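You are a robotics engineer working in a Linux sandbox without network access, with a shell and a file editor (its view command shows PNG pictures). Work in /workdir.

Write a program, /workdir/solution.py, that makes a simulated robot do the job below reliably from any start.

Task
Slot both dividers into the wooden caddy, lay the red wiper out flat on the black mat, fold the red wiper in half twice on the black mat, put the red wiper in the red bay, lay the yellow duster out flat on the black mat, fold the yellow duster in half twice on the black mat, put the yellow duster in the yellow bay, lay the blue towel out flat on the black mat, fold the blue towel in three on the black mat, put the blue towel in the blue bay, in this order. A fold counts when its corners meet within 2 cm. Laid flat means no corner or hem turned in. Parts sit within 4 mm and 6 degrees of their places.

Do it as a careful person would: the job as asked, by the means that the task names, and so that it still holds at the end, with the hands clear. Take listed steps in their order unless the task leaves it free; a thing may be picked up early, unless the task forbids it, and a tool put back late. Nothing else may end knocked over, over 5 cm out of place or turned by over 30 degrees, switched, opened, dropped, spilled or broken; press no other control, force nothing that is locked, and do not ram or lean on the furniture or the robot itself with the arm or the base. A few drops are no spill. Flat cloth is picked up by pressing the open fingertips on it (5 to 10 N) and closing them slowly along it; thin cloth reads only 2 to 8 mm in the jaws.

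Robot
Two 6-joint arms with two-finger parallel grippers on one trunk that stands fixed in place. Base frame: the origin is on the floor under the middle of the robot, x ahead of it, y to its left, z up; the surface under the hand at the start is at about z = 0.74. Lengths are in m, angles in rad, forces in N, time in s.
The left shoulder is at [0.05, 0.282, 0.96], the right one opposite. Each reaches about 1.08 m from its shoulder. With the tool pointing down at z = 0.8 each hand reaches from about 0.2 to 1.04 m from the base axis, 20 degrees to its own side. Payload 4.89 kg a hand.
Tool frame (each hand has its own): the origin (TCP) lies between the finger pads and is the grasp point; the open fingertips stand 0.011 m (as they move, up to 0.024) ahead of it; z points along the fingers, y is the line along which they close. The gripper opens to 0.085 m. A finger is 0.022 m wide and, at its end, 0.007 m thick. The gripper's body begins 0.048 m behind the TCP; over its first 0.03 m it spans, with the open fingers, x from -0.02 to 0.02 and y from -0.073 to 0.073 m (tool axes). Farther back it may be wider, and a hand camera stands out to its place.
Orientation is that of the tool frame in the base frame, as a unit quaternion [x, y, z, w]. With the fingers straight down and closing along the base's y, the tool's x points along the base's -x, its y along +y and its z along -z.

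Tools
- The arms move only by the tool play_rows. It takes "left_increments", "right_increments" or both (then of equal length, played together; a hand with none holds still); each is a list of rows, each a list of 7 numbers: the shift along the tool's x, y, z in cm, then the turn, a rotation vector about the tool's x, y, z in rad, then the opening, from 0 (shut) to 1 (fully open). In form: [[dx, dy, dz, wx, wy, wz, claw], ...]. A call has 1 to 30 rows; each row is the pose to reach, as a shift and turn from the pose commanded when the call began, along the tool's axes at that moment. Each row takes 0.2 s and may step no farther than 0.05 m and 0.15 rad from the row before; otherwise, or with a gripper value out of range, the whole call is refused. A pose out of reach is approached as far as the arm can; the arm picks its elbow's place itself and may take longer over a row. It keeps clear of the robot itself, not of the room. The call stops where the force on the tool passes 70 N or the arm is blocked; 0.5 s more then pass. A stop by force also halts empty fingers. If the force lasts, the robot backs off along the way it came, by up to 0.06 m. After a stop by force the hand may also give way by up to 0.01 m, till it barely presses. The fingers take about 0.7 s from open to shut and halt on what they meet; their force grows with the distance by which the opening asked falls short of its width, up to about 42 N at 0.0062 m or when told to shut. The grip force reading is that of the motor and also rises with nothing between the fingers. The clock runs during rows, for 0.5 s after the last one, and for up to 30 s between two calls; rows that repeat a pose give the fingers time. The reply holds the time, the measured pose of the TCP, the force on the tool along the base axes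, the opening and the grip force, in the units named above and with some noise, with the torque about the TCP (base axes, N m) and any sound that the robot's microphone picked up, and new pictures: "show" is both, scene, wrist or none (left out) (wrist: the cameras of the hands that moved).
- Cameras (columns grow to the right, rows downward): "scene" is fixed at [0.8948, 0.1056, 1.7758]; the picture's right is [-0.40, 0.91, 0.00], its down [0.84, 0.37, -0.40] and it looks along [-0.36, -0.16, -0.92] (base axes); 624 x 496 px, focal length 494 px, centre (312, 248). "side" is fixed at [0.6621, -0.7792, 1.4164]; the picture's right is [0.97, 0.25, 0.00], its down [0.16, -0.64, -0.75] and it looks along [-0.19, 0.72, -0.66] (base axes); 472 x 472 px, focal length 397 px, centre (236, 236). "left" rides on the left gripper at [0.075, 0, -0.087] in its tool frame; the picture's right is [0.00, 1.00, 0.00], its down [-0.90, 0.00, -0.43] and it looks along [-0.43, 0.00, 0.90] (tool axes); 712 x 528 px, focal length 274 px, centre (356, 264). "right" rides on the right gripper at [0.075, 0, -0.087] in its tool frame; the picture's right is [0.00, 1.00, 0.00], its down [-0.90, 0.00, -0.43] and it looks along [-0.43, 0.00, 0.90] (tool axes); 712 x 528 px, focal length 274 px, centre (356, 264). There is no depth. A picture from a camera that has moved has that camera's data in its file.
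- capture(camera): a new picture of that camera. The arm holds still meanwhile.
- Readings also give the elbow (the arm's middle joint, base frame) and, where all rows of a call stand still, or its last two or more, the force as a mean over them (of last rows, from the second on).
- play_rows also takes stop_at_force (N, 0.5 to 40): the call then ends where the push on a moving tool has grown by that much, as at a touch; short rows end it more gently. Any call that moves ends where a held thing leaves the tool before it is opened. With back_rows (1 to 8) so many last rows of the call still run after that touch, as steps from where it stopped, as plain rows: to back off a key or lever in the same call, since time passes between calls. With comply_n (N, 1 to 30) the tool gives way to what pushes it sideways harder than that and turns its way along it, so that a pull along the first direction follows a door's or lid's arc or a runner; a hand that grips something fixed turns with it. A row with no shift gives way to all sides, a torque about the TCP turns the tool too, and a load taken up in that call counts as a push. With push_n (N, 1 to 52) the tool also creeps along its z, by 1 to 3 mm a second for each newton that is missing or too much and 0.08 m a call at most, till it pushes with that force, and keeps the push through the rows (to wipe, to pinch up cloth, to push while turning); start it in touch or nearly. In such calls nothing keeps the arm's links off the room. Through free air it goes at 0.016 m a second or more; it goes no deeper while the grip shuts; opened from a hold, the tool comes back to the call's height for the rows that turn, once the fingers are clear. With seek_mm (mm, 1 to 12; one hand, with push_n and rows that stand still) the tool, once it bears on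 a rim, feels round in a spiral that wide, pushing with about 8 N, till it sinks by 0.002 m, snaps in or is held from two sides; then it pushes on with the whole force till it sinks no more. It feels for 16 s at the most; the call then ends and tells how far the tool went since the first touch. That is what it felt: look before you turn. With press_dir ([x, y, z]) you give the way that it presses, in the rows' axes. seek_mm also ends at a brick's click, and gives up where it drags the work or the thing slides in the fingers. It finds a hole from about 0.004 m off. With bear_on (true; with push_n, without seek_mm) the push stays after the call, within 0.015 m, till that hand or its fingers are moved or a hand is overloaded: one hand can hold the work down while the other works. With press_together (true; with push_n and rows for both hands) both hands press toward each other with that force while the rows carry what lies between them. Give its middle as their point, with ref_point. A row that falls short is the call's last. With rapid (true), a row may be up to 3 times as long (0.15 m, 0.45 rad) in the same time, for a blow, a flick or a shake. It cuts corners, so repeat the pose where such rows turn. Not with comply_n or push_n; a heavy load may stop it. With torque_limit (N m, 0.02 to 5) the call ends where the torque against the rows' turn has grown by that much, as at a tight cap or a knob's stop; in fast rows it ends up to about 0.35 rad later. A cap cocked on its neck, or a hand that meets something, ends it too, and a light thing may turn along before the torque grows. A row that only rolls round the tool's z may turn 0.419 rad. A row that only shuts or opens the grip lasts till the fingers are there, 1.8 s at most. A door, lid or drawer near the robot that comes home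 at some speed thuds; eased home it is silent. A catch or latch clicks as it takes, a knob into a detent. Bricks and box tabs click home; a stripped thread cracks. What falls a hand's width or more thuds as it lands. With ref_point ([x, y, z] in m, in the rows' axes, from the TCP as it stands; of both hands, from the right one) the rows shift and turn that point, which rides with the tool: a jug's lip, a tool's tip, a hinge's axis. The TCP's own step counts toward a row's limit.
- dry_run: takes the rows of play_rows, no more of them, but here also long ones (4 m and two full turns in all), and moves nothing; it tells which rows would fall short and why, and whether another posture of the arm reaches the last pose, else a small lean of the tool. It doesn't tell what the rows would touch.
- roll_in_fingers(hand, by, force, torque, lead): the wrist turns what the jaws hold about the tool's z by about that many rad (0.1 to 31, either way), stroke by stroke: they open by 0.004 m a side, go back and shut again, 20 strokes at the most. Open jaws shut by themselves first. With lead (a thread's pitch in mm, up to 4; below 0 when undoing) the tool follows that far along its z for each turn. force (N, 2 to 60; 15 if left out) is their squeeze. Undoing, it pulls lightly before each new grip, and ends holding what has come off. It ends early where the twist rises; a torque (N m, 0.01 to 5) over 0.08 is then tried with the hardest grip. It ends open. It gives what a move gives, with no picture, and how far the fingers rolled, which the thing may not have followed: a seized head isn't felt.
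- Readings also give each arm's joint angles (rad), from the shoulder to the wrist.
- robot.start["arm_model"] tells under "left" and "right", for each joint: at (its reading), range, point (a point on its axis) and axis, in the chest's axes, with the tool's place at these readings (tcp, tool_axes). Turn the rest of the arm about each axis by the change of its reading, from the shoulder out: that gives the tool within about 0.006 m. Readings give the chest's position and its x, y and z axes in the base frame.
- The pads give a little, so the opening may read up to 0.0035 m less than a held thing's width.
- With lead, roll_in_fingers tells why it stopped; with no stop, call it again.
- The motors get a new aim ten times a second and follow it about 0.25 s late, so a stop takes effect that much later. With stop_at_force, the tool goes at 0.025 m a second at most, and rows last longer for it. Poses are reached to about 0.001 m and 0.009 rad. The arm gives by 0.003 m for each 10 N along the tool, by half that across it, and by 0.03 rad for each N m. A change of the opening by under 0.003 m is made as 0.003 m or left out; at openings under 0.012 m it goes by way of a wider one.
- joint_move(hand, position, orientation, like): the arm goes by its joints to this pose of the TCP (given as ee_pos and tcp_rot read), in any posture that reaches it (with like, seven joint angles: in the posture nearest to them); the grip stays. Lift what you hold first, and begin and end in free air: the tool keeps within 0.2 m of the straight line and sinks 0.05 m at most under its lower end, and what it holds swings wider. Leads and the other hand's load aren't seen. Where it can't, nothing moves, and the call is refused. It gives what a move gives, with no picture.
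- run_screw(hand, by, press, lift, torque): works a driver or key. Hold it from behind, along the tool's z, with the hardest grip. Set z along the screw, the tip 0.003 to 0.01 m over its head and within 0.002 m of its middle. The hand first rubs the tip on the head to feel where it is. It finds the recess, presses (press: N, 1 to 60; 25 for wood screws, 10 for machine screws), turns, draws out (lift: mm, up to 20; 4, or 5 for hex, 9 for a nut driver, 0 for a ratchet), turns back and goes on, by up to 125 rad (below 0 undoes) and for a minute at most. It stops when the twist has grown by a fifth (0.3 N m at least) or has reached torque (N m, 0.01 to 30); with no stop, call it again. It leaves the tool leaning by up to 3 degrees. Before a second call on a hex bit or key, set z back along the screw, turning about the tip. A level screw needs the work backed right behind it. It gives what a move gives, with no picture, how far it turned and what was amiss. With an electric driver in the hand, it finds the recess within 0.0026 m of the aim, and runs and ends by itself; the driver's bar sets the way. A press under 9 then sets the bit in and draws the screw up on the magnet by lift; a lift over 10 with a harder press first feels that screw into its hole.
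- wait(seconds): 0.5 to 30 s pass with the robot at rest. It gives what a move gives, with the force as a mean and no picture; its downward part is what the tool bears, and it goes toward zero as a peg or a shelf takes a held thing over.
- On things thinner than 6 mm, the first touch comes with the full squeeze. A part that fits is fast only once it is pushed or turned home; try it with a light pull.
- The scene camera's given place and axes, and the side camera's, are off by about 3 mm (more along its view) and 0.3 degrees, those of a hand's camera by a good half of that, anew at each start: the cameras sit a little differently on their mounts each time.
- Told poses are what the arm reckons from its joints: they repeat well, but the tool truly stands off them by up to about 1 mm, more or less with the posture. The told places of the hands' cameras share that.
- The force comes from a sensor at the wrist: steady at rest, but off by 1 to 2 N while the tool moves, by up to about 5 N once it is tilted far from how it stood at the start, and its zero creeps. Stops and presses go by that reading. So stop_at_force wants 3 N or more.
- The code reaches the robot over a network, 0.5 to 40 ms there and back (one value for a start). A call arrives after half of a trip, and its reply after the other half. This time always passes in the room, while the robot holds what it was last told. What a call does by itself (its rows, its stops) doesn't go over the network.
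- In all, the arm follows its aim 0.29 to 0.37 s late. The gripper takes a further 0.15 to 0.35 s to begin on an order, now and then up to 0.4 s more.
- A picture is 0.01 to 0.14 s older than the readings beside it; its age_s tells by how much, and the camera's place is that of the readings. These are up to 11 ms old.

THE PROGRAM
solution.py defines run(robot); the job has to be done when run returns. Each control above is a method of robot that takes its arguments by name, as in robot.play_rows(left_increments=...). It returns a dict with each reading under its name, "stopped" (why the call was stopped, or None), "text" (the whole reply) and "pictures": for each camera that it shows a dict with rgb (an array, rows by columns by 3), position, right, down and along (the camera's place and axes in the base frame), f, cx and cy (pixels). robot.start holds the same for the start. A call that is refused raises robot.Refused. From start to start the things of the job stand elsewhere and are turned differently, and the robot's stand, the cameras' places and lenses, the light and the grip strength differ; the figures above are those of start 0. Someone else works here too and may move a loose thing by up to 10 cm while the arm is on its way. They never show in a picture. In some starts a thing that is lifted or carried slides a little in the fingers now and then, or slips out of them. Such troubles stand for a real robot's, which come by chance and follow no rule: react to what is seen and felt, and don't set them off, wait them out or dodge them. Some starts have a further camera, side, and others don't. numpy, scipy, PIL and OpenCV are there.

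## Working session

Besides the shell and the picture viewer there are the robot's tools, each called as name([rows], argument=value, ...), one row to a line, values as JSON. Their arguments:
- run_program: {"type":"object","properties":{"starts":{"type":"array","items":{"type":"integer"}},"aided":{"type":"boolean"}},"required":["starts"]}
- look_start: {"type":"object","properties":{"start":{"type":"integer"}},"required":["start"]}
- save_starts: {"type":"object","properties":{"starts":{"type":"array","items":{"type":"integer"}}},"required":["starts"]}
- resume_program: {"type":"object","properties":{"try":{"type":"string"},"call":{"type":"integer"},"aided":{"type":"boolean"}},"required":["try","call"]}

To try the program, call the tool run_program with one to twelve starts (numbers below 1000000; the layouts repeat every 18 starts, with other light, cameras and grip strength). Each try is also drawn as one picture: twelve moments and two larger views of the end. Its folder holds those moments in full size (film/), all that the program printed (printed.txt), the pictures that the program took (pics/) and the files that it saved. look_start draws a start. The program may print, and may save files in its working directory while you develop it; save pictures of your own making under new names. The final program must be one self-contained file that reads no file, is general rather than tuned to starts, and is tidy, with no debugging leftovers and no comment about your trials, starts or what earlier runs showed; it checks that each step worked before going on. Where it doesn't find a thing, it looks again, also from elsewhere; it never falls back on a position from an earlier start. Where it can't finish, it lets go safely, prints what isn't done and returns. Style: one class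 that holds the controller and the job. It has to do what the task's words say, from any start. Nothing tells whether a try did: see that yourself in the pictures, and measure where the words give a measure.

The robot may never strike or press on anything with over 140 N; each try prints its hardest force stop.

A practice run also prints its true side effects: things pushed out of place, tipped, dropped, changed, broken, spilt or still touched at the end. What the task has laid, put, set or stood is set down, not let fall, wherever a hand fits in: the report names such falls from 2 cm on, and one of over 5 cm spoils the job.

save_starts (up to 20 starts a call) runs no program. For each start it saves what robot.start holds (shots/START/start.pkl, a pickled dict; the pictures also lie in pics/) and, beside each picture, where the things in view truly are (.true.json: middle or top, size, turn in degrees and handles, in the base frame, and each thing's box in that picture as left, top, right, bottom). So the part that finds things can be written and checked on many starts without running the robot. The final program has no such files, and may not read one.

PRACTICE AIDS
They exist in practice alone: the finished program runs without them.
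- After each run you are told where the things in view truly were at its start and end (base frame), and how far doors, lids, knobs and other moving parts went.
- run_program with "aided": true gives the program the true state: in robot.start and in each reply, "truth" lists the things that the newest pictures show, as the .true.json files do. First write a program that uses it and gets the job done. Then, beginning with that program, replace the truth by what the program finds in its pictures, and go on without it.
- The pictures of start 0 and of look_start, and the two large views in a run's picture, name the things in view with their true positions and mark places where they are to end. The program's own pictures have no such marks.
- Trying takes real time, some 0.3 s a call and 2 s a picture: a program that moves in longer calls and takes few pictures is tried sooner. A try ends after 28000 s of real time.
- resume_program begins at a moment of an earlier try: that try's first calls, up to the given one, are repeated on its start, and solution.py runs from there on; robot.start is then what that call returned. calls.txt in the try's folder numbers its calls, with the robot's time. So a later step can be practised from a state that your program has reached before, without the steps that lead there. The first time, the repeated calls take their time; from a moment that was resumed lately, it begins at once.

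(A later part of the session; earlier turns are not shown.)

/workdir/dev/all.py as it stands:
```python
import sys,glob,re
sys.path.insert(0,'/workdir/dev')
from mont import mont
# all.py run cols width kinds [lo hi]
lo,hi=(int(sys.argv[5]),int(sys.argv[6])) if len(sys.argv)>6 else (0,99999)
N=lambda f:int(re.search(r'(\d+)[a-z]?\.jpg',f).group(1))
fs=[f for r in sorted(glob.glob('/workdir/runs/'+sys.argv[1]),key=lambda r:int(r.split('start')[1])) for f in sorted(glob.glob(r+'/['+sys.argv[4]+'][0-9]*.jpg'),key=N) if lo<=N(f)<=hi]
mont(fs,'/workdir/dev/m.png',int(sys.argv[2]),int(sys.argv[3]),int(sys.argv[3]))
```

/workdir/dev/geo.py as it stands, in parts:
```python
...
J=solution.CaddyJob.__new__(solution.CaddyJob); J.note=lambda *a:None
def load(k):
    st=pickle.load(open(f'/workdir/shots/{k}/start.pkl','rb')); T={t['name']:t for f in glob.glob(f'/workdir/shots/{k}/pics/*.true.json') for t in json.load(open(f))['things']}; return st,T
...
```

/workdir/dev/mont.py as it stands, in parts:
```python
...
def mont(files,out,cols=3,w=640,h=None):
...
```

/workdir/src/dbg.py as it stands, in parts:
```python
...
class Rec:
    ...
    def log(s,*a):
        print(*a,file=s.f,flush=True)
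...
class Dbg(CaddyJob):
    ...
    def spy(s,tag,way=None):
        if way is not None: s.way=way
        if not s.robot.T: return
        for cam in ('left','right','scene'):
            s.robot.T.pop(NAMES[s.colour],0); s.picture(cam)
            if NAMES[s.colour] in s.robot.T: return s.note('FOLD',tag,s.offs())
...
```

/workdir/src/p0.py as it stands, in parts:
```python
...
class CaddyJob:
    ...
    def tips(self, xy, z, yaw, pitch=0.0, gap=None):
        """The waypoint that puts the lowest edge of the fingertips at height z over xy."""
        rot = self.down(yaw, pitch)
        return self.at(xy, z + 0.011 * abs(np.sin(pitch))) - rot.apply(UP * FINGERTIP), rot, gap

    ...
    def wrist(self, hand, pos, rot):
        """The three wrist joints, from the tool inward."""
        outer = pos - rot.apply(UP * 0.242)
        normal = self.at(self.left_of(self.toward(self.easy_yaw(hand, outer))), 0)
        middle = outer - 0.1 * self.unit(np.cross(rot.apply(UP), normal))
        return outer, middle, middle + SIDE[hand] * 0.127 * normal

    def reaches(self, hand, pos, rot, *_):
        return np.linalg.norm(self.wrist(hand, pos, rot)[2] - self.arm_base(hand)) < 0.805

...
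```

```bash
cd /workdir && ls runs/030_start3 runs/030_start3/film | head -70; grep -l "left the tool" runs/*/log.txt | tr '\n' ' '; ls runs | grep 029; cat dev/mont.py dev/geo.py
```

```text
runs/030_start3:
c003_left.pkl
c005_left.pkl
c008_right.pkl
c010_right.pkl
c012_right.pkl
c014_right.pkl
c016_right.pkl
c018_right.pkl
c020_right.pkl
c022_right.pkl
calls.txt
film
film.png
log.txt
pics
printed.txt
solution.py

runs/030_start3/film:
00_0s.png
01_5s.png
02_5s.png
03_12s.png
04_18s.png
05_24s.png
06_24s.png
07_29s.png
08_35s.png
09_40s.png
10_40s.png
11_42s.png
runs/005_start4/log.txt runs/008_start4/log.txt runs/008_start5/log.txt runs/009_start4/log.txt runs/010_start0/log.txt runs/010_start1/log.txt runs/010_start10/log.txt runs/010_start11/log.txt runs/010_start2/log.txt runs/010_start4/log.txt runs/010_start5/log.txt runs/010_start6/log.txt runs/010_start7/log.txt runs/010_start8/log.txt runs/010_start9/log.txt runs/012_start11/log.txt runs/012_start4/log.txt runs/012_start5/log.txt runs/012_start9/log.txt runs/023_start14/log.txt runs/025_start7/log.txt runs/030_start1/log.txt runs/030_start3/log.txt runs/030_start4/log.txt 029_start10
029_start2
029_start6
029_start7
import sys,cv2,numpy as np,glob,os
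def mont(files,out,cols=3,w=640,h=None):
    ims=[]
    for f in files:
        im=cv2.imread(f) if isinstance(f,str) else f
        hh=h or int(w*528/712)
        s=min(w/im.shape[1],hh/im.shape[0])
        r=cv2.resize(im,None,fx=s,fy=s,interpolation=cv2.INTER_AREA if s<1 else cv2.INTER_CUBIC)[:hh,:w]
        c=np.zeros((hh,w,3),np.uint8); c[:r.shape[0],:r.shape[1]]=r
        if isinstance(f,str): cv2.putText(c,os.path.basename(f)[:-4],(4,16),0,0.5,(0,255,0),1,cv2.LINE_AA)
        ims.append(c)
    while len(ims)%cols: ims.append(np.zeros_like(ims[0]))
    cv2.imwrite(out,np.vstack([np.hstack(ims[i:i+cols]) for i in range(0,len(ims),cols)]))
if __name__=='__main__':
    mont(sys.argv[3:],"/workdir/dev/m.png",int(sys.argv[1]),int(sys.argv[2]),int(sys.argv[2]) if sys.argv[3].endswith("jpg") else None)
import pickle,json,sys,cv2,glob,warnings,numpy as np
warnings.simplefilter('ignore')
sys.path.insert(0,'/workdir'); import solution
J=solution.CaddyJob.__new__(solution.CaddyJob); J.note=lambda *a:None
def load(k):
    st=pickle.load(open(f'/workdir/shots/{k}/start.pkl','rb')); T={t['name']:t for f in glob.glob(f'/workdir/shots/{k}/pics/*.true.json') for t in json.load(open(f))['things']}; return st,T
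def lp(f):
    d=pickle.load(open(f,'rb')); p=d['pic']; p['rgb']=cv2.imdecode(p['rgb'],1); return p,{t['name']:t for t in d['truth'] or []}
```

View /workdir/runs/030_start3/film.png

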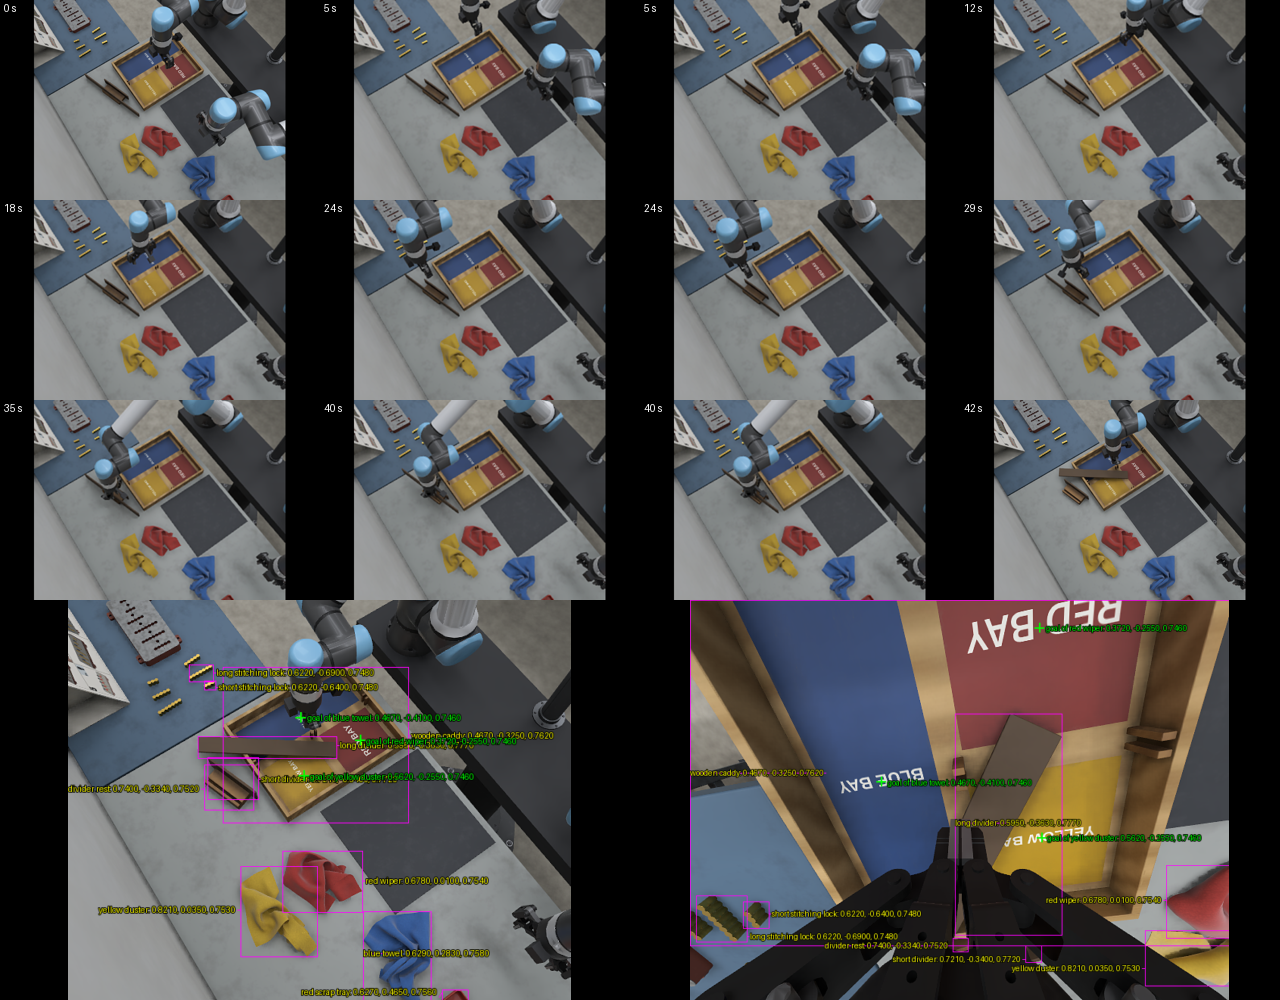

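```bash
cd /workdir && python3 -c "
import cv2,numpy as np
ims=[cv2.imread(f'runs/030_start{k}/film.png')[600:,640:] for k in (9,10,7,6)]
cv2.imwrite('dev/m.png',np.vstack([np.hstack(ims[:2]),np.hstack(ims[2:])]))"; grep -h "left the tool" runs/0{05,08,09,12,23,25}*/log.txt | cut -c1-150; cat shots/0/pics/000_scene.true.json | python3 -c "
import json,sys
for t in json.load(sys.stdin)['things']:
    if 'divid' in t['name'] or 'caddy' in t['name']: print(t)"
```

```text
#8 17.5  | L [0.4966, -0.0589, 1.1536] F[0.2, -0.1, -0.5] o0.0 g31.4 j6 -0.452 | R [0.4747, -0.49, 1.0539] F[-0.1, 0.0, 0.0] o85.1 g0.1 j6 -0.492 STOP
#95 217.9  | L [0.5809, 0.137, 0.7938] F[0.2, 0.5, -0.5] o0.0 g0.0 j6 -1.506 | R [0.5569, -0.0912, 0.7915] F[0.0, -0.6, -0.2] o2.9 g13.5 j6 -0.672 STO
#41 90.9 {'push_n': 6} | L [0.2766, 0.2233, 0.7695] F[0.3, -0.3, -0.4] o0.0 g30.9 j6 -1.55 | R [0.3136, 0.0163, 0.7696] F[-0.2, 0.6, 0.6] o2.1 g7.0 j6
#5 10.0  | L [0.6096, 0.2445, 0.7819] F[0.1, 0.0, -0.8] o8.0 g0.1 j6 1.215 STOP stopped in row 1 (left hand): the held thing left the tool; the comman
#17 27.4  | L [0.6269, 0.2445, 0.8845] F[0.1, 0.3, -0.7] o6.1 g0.1 j6 0.988 STOP stopped in row 4 (left hand): the held thing left the tool; the comma
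#17 41.9  | L [0.4715, -0.01, 1.0645] F[0.5, 0.9, 0.6] o0.0 g26.5 j6 1.461 STOP stopped in row 15 (left hand): the held thing left the tool; the comma
#50 124.7  | L [0.4249, 0.2074, 0.7895] F[0.2, -0.1, 0.0] o1.9 g40.2 j6 0.251 | R [0.4343, 0.0108, 0.7917] F[-0.4, 0.5, -0.1] o0.0 g18.9 j6 0.572 STOP
#49 100.4  | L [0.6325, 0.2469, 1.0488] F[0.2, -0.4, -0.5] o0.0 g0.0 j6 0.852 | R [0.6326, 0.0237, 1.0476] F[-0.1, 0.3, -0.2] o2.3 g38.6 j6 -1.883 STO
#61 118.6  | L [0.4467, 0.028, 1.0597] F[-0.6, 0.1, -0.5] o0.0 g0.0 j6 1.23 STOP stopped in row 13 (left hand): the held thing left the tool; the comm
#50 83.9  | L [0.3665,0.1392,0.7904] F[-0.3,1.0,-0.4] o2.3 | R [0.376,-0.1021,0.7898] F[0.0,0.2,0.1] o0.0 STOP stopped in row 1 (right hand): the held
  * TROUBLE stopped in row 1 (right hand): the held thing left the tool; the commanded pose is now the measured one
#33 145.7  | L [0.4528,-0.2149,0.8211] F[-0.1,-0.4,-0.3] o19.6 | R [0.4501,-0.3972,0.8403] F[-0.1,0.6,0.1] o21.6 STOP stopped in row 2 (left hand): th
RuntimeError: stopped in row 2 (left hand): the held thing left the tool; the commanded pose is now the measured one
{'name': 'long divider', 'centre': [0.747, -0.226, 0.772], 'size': [0.372, 0.006, 0.048], 'yaw': -93.0, 'tilt': 0, 'foot_top_z': [0.748, 0.796], 'box': [117, 280, 275, 365]}
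{'name': 'short divider', 'centre': [0.707, -0.224, 0.772], 'size': [0.163, 0.006, 0.048], 'yaw': -93.0, 'tilt': 0, 'foot_top_z': [0.748, 0.796], 'box': [169, 285, 240, 326]}
{'name': 'wooden caddy', 'centre': [0.467, -0.225, 0.762], 'size': [0.324, 0.394, 0.044], 'yaw': -90.0, 'tilt': 0, 'foot_top_z': [0.74, 0.784], 'box': [148, 134, 352, 320]}
{'name': 'divider rest', 'centre': [0.727, -0.225, 0.752], 'size': [0.12, 0.064, 0.024], 'yaw': -93.0, 'tilt': 0, 'foot_top_z': [0.74, 0.764], 'box': [169, 290, 234, 343]}
```

View /workdir/dev/m.png

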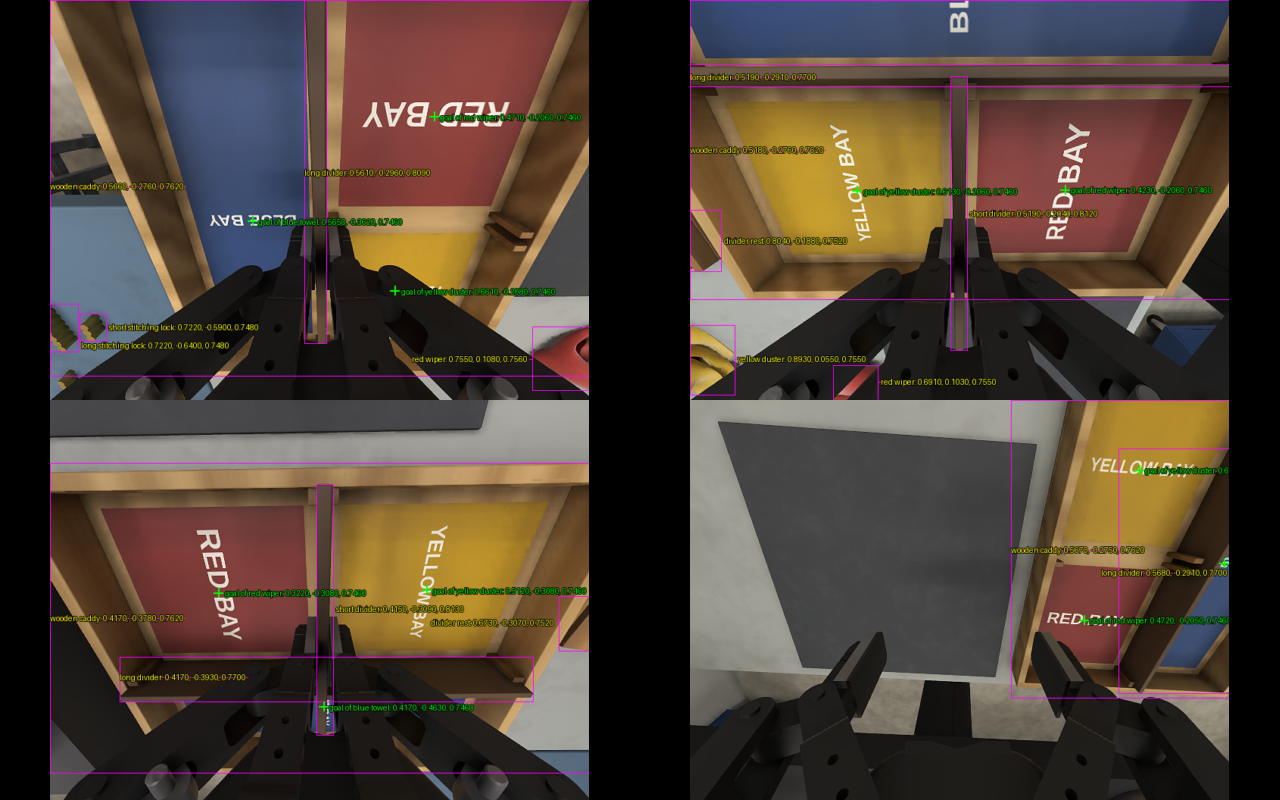

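```bash
cd /workdir
python3 dev/all.py '030*' 3 500 f
```

```text
(no output)
```

View /workdir/dev/m.png

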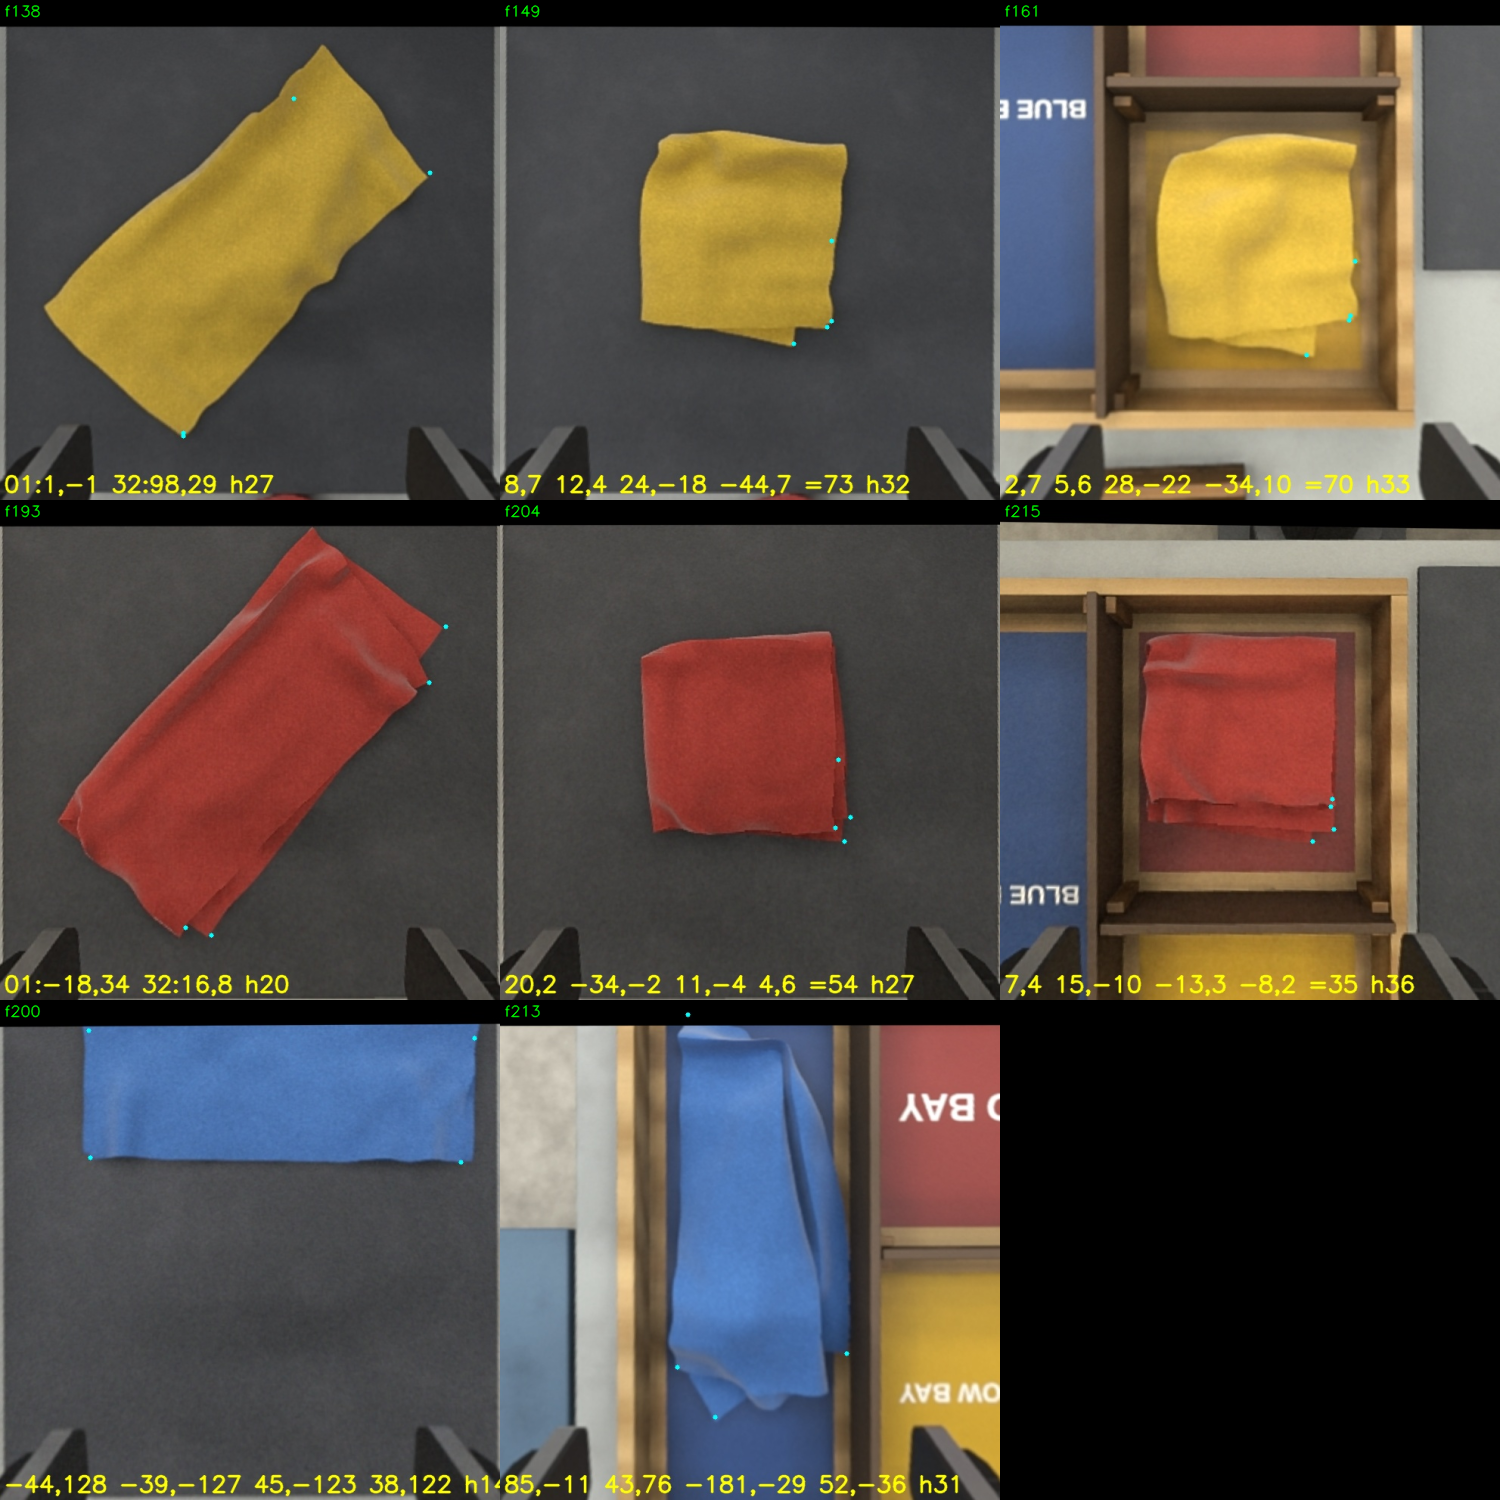

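```bash
cd /workdir && grep -h FLAT runs/030_start{5,8,11}/log.txt; python3 - <<'E'
import sys,glob
sys.path.insert(0,'dev')
from mont import mont
import cv2
fs=[f for k in (5,8,11) for f in sorted(glob.glob(f'runs/030_start{k}/v*.jpg'))[1:]]
print(fs)
mont([cv2.imread(f)[130:530,130:530] for f in fs],'dev/m.png',4,380,380)
E
```

```text
  * FLAT [0.2533, 0.0573, 0.2265, 0.0555] [0.0149, 0.0093, 0.0053, 0.0073] 0.0269 0.0132
  * FLAT [0.2342, 0.2463, 0.251, 0.2352] [0.0001, 0.0009, 0.0018, 0.0058] 0.008 0.0585
  * FLAT [0.2459, 0.2475, 0.2561, 0.2478] [0.0068, 0.0004, 0.0071, 0.006] 0.0064 0.062
  * FLAT [0.1474, 0.1162, 0.168, 0.1102] [0.0036, 0.0163, 0.035, 0.0058] 0.0322 0.0152
  * FLAT [0.2463, 0.2561, 0.2551, 0.2509] [0.011, 0.0026, 0.0035, 0.0103] 0.0101 0.0631
  * FLAT [0.2583, 0.249, 0.2466, 0.2507] [0.0116, 0.0066, 0.0081, 0.0033] 0.0111 0.0622
  * FLAT [0.2564, 0.2434, 0.2532, 0.2572] [0.0032, 0.0069, 0.0032, 0.0064] 0.0051 0.0635
  * FLAT [0.1612, 0.1944, 0.1299, 0.1167] [0.0133, 0.0181, 0.019, 0.0074] 0.0152 0.0184
  * FLAT [0.2363, 0.2432, 0.2104, 0.2303] [0.0181, 0.0055, 0.0067, 0.0071] 0.0151 0.0523
  * FLAT [0.2731, 0.2673, 0.2788, 0.2317] [0.0286, 0.01, 0.0063, 0.0069] 0.0207 0.067
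  * FLAT [0.2783, 0.2506, 0.2732, 0.257] [0.0039, 0.0038, 0.0074, 0.0054] 0.0078 0.0697
['runs/030_start5/v114.jpg', 'runs/030_start5/v127.jpg', 'runs/030_start8/v156.jpg', 'runs/030_start8/v169.jpg', 'runs/030_start8/v182.jpg', 'runs/030_start11/v121.jpg', 'runs/030_start11/v172.jpg', 'runs/030_start11/v185.jpg', 'runs/030_start11/v190.jpg']
```

View /workdir/dev/m.png

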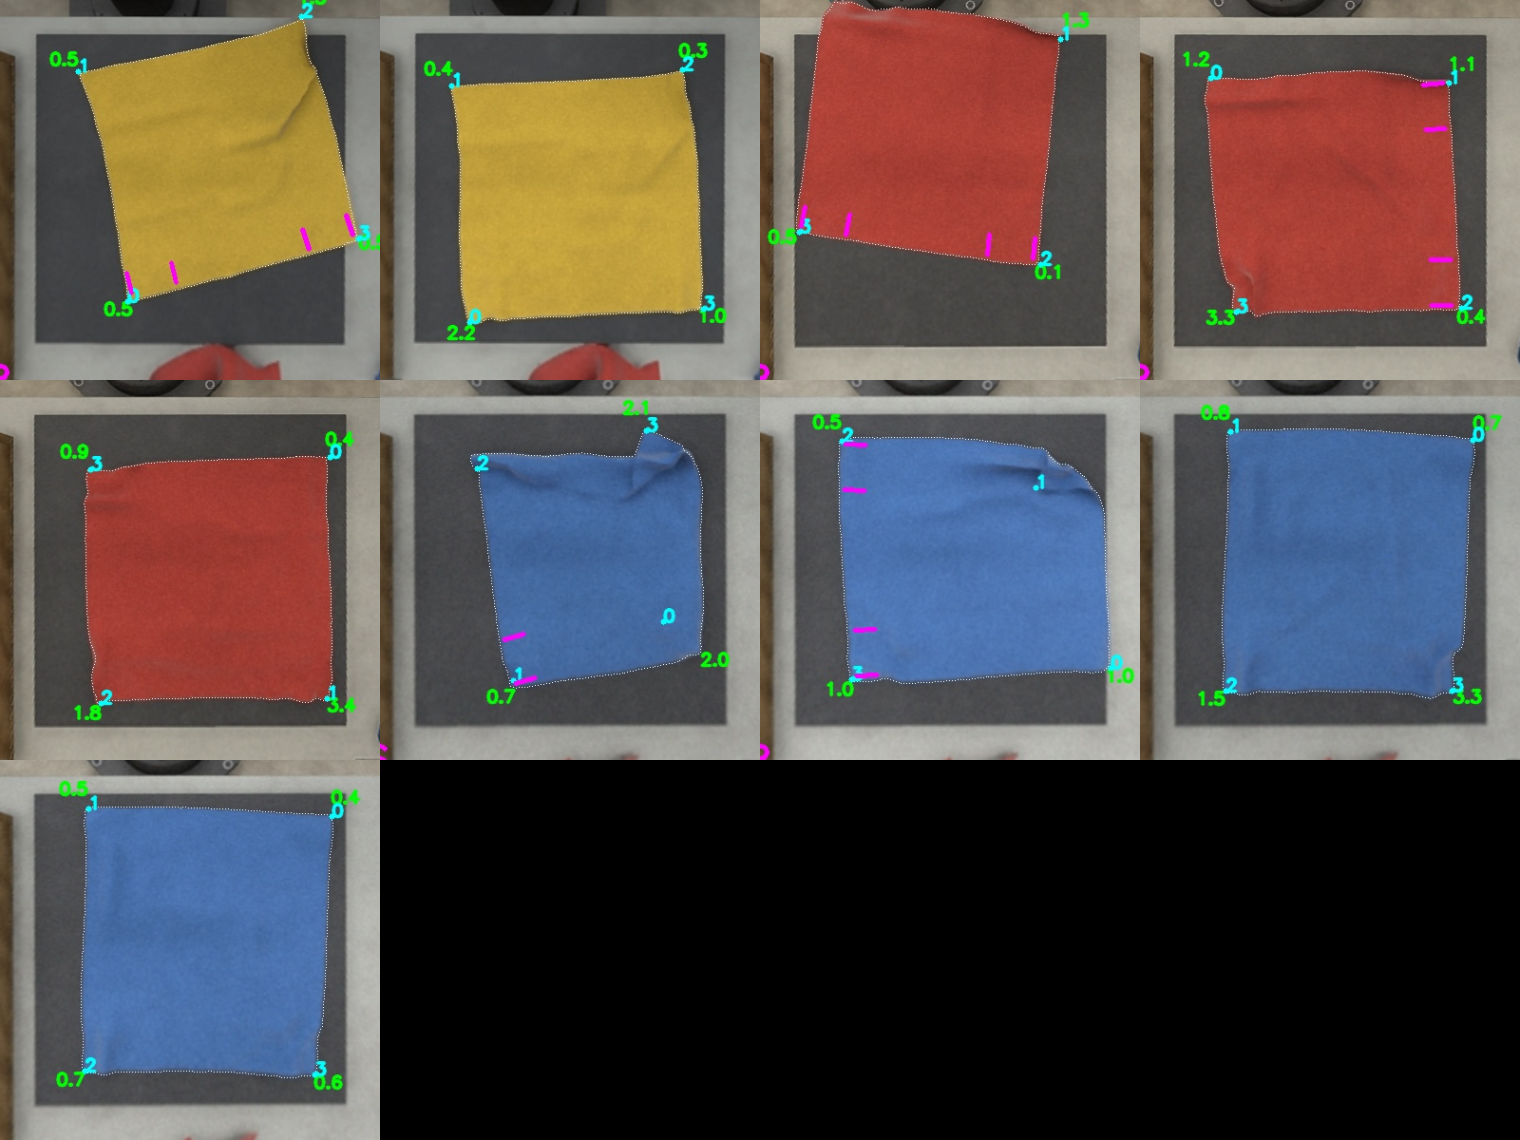

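```bash
cd /workdir && for k in 5 8; do grep -B1 "FOLD \(air\|down\)" runs/030_start$k/log.txt | grep capture | cut -d' ' -f1,4 | tr '\n' ' '; echo; done; cat > dev/spy.py <<'E'
import sys,glob,re,pickle,cv2
sys.path.insert(0,'/workdir/dev')
from mont import mont
ims=[]
for r in sys.argv[3:]:
    L=open(f'/workdir/runs/{r}/log.txt').read().split('\n')
    for a,b in zip(L,L[1:]):
        if 'capture' in a and re.match(r'  \* FOLD (%s)'%sys.argv[2],b):
            f=glob.glob(f'/workdir/runs/{r}/c{int(a.split()[0][1:]):03d}_*.pkl')[0]
            im=cv2.imdecode(pickle.load(open(f,'rb'))['pic']['rgb'],1)[...,::-1][60:420,176:536].copy()
            cv2.putText(im,b[9:],(3,350),0,0.5,(0,255,0),1,cv2.LINE_AA); ims.append(im)
mont(ims,'/workdir/dev/m.png',int(sys.argv[1]),380,380)
E
python3 dev/spy.py 4 'air|down' 030_start5 030_start8
```

```text
#132 'left'} #134 'left'} #143 'left'} #145 'left'} #155 'left'} #157 'left'} 
#187 'left'} #189 'left'} #198 'left'} #200 'left'} #209 'left'} #211 'left'} 
```

View /workdir/dev/m.png

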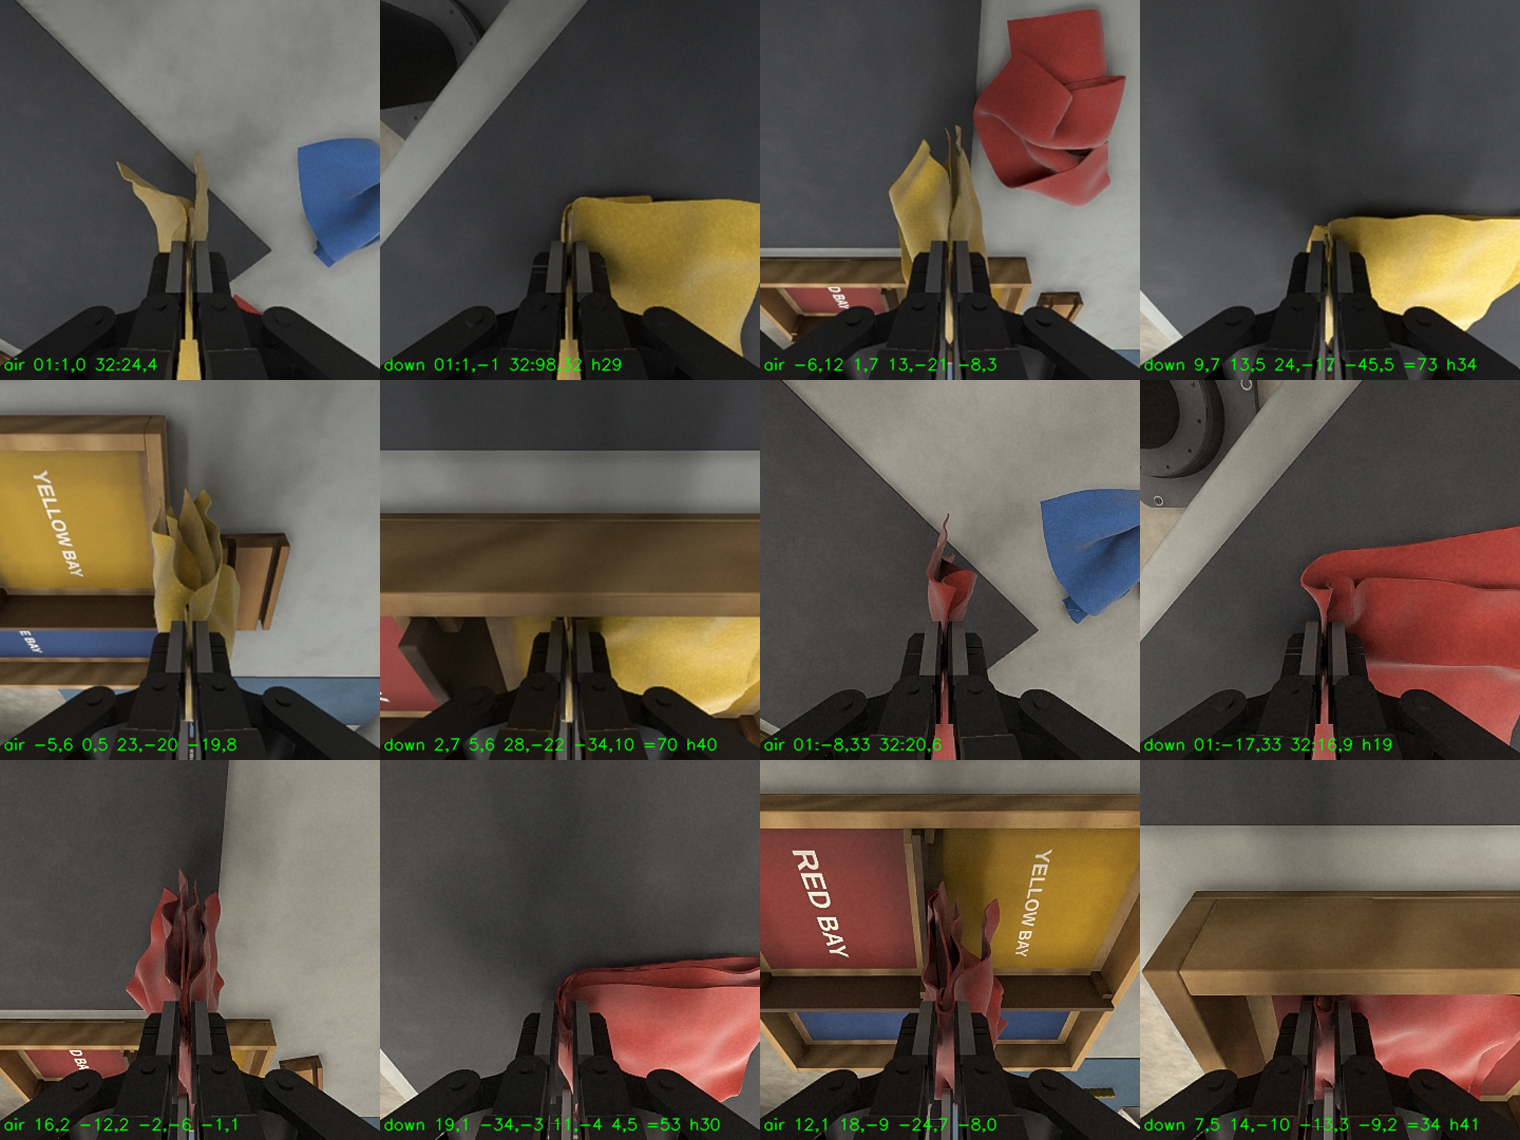

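```bash
cd /workdir
cat src/e25.py | head -30; cat src/fake.py; python3 - <<'E'
import sys
sys.path.insert(0,'dev')
from geo import *
for p in (-.5,.8,1.1,1.2):
    pos,rot,_=J.tips([.6,.2],.748,0,p); print(p,np.round(J.wrist('left',pos,rot),3).tolist(),J.reaches('left',pos,rot))
print([(k,load(k)[1]['black mat'].get('top',load(k)[1]['black mat'].get('centre'))[:2], 'side' in load(k)[0]['pictures']) for k in range(18)])
E
```

```text
class E(Dbg):
    fgap=0.04; sin=0.008; sgap=0.04
    def see(s,tag,where=None,hand='left'):
        w=s.mat if where is None else where
        s.move({hand:[(s.at(w[:2]+[0.045,0],TABLE+0.17),s.down(0,0.15),JAW)],OTHER[hand]:[s.aside(OTHER[hand])]},**BRISK)
        pic=s.picture(hand); c=s.at(w,s.mat[2]+0.004); s.view=s.top_view(pic,c,0.165,0.0005),c[:2]-0.165,pic
        t=s.robot.T[NAMES[s.colour]]; T=np.array(t['own_corners']); D=np.linalg.norm(T[:,None]-T[None],axis=2)
        im=np.ascontiguousarray(s.view[0][...,::-1]*255).astype(np.uint8)
        for i,p in enumerate(T):
            q=tuple(int(x) for x in ((p[:2]-s.view[1])*2000)[::-1]); cv2.circle(im,q,2,(255,255,0),-1)
        d=np.sort(D[np.triu_indices(4,1)])*1000; txt=f"{tag}{s.tag} {d[0]:.0f},{d[1]:.0f},{d[5]:.0f} h{(t['top_z']-0.744)*1000:.0f}"; s.tag=''
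        s.note('RES',txt,np.round((T-T[0])*1000).astype(int)[1:,:2].tolist(),int(1000*(D[0,2]-D[1,3]))); cv2.putText(im,txt,(5,30),0,0.9,(0,255,255),2,cv2.LINE_AA); cv2.imwrite(f'f{s.robot.n:03d}.jpg',im)
        if where is None: return s.fit_quad(s.cloth_outline(pic,s.colour,s.mat))
    def snap(s): pass
    def let_go(s,grips,layers):
        s.play({h:[(s.pos[h]+s.at(g['out']*w/2,0),s.rot[h],w) for w in (0.008,0.016,0.024)] for h,g in grips.items()})
        P=lambda path:{h:[s.hold_at(h,dict(g,point=g['point']+g['out']*f),z,gap) for f,z,gap in path] for h,g in grips.items()}
        if s.var=='plough':
            s.move(P([(0.05,0.003+0.002*layers,None)]),step=0.01)
        if s.var=='pat':
            s.move(P([(0.014,0.04,None),(0.002,0.04,0.004),(0.002,0.035,0.004)]))
            s.move(P([(0.003,0.022,None),(0.012,0.013,None),(0.016,0.001*layers+0.001,None)]),step=0.008)
        s.rise(grips)
def run(robot):
    r=Rec(robot); s=E(r); s.picture('left'); s.picture('scene'); s.mat=np.array(r.T['black mat']['top'])
    s.colour=colour=max(NAMES,key=lambda c:r.T[NAMES[c]]['lies_open'] if NAMES[c] in r.T else 0)
    try:
        q=s.fit_quad(s.look_at_cloth(colour))
        for _ in range(2):
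            d=[s.distance(q[i],q[i+2]) for i in (0,1)]; i=int(d[1]<d[0]); u=s.unit(q[i+2]-q[i]); s.note('RES',np.array(d))
# offline smoke test: kinematic fake robot that returns stored pictures
import sys,pickle,glob,os,random,numpy as np,cv2
from scipy.spatial.transform import Rotation as R
sys.path.insert(0,'/workdir'); os.makedirs('/tmp/f',exist_ok=True); os.chdir('/tmp/f')
import solution, json
class F:
    class Refused(Exception): pass
    def __init__(s,k,files):
        s.start=pickle.load(open(f'/workdir/shots/{k}/start.pkl','rb')); s.start['truth']=json.load(open(f'/workdir/shots/{k}/pics/000_scene.true.json'))['things']; s.st=dict(s.start); s.st.pop('pictures'); s.files=files; s.i=0; s.k=k
    def play_rows(s,**kw):
        for h in('left','right'):
            rows=kw.get(h+'_increments')
            if not rows: continue
            assert 1<=len(rows)<=30; a=np.vstack([np.zeros(7),rows]); m=3 if kw.get('rapid') else 1
            assert np.linalg.norm(np.diff(a[:,:3],axis=0),axis=1).max()<=5*m+1e-6, 'step'
            rs=R.from_rotvec(a[:,3:6]); assert (rs[:-1].inv()*rs[1:]).magnitude().max()<=0.15*m,'turn'
            assert a[:,6].min()>=0 and a[:,6].max()<=1
            r=R.from_quat(s.st[h+'_tcp_rot']); s.st[h+'_ee_pos']=np.round(s.st[h+'_ee_pos']+r.apply(a[-1,:3])/100,4).tolist(); s.st[h+'_tcp_rot']=(r*rs[-1]).as_quat().tolist(); s.st[h+'_opening']=max(0.002,a[-1,6]*0.085); n=len(rows)
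        s.st['clock']+=0.5+0.2*n; s.st['stopped']=None; s.st['text']=''
        return dict(s.st)
    def capture(s,camera):
        h=camera if camera!='scene' else 'left'; r=R.from_quat(s.st[h+'_tcp_rot']); lev=r.apply([0,0,1])[2]>-0.5
        fs=[f for f in s.files if os.path.exists(f.rsplit('/c',1)[0]+'/'+'vh'[int(lev)]+f.rsplit('/c',1)[1].split('_')[0]+'.jpg')]; d=pickle.load(open(fs[0 if lev else s.i%len(fs)],'rb')); s.i+=not lev; p=d['pic']; p['rgb']=cv2.imdecode(p['rgb'],1)
        if lev:
            o='left' if h=='right' else 'right'; p.update(position=s.st[h+'_ee_pos']+r.apply([.075,0,-.087]),right=r.apply([0,1,0]),down=r.apply([-.9,0,-.43]),along=r.apply([-.43,0,.9])); p['rgb'][:]=200
            P=s.st[o+'_ee_pos']+R.from_quat(s.st[o+'_tcp_rot']).apply([[0,0,0],[.06,0,.24],[0,.02,.34],[-.03,.05,.25]]); cv2.fillConvexPoly(p['rgb'],cv2.convexHull(solution.CaddyJob.project(p,P).astype(np.int32)),[(200,40,40),(200,160,20),(40,80,160)][s.k%3])
        return {'pictures':{camera:p},'truth':d['truth']}
for run in sys.argv[1:]:
    solution.run(F(int(run.split('start')[1])%18,sorted(glob.glob(f'/workdir/runs/{run}/c*.pkl'))))
    L=open('log.txt').read().split('\n'); print(run,'; '.join(l[4:60] for l in L if l.startswith(('  * ACT','  * TROUBLE')))[:400]); print('\n'.join(l for l in L if l and not l.startswith(('#','  * ')))[-700:])
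-0.5 [[0.472, 0.2, 0.987], [0.386, 0.219, 0.94], [0.413, 0.343, 0.94]] True
0.8 [[0.791, 0.2, 0.941], [0.721, 0.209, 1.013], [0.737, 0.335, 1.013]] True
1.1 [[0.837, 0.2, 0.878], [0.792, 0.205, 0.967], [0.807, 0.331, 0.967]] True
1.2 [[0.848, 0.2, 0.855], [0.812, 0.204, 0.948], [0.826, 0.33, 0.948]] True
[(0, [0.412, 0.125], True), (1, [0.462, 0.025], True), (2, [0.512, 0.075], True), (3, [0.412, 0.025], True), (4, [0.462, 0.025], True), (5, [0.412, 0.125], True), (6, [0.512, 0.075], True), (7, [0.362, -0.025], True), (8, [0.512, 0.125], True), (9, [0.512, 0.075], True), (10, [0.462, 0.075], True), (11, [0.512, 0.075], True), (12, [0.512, 0.025], True), (13, [0.462, 0.125], True), (14, [0.362, 0.025], True), (15, [0.462, 0.075], True), (16, [0.462, 0.075], True), (17, [0.412, 0.175], True)]
```

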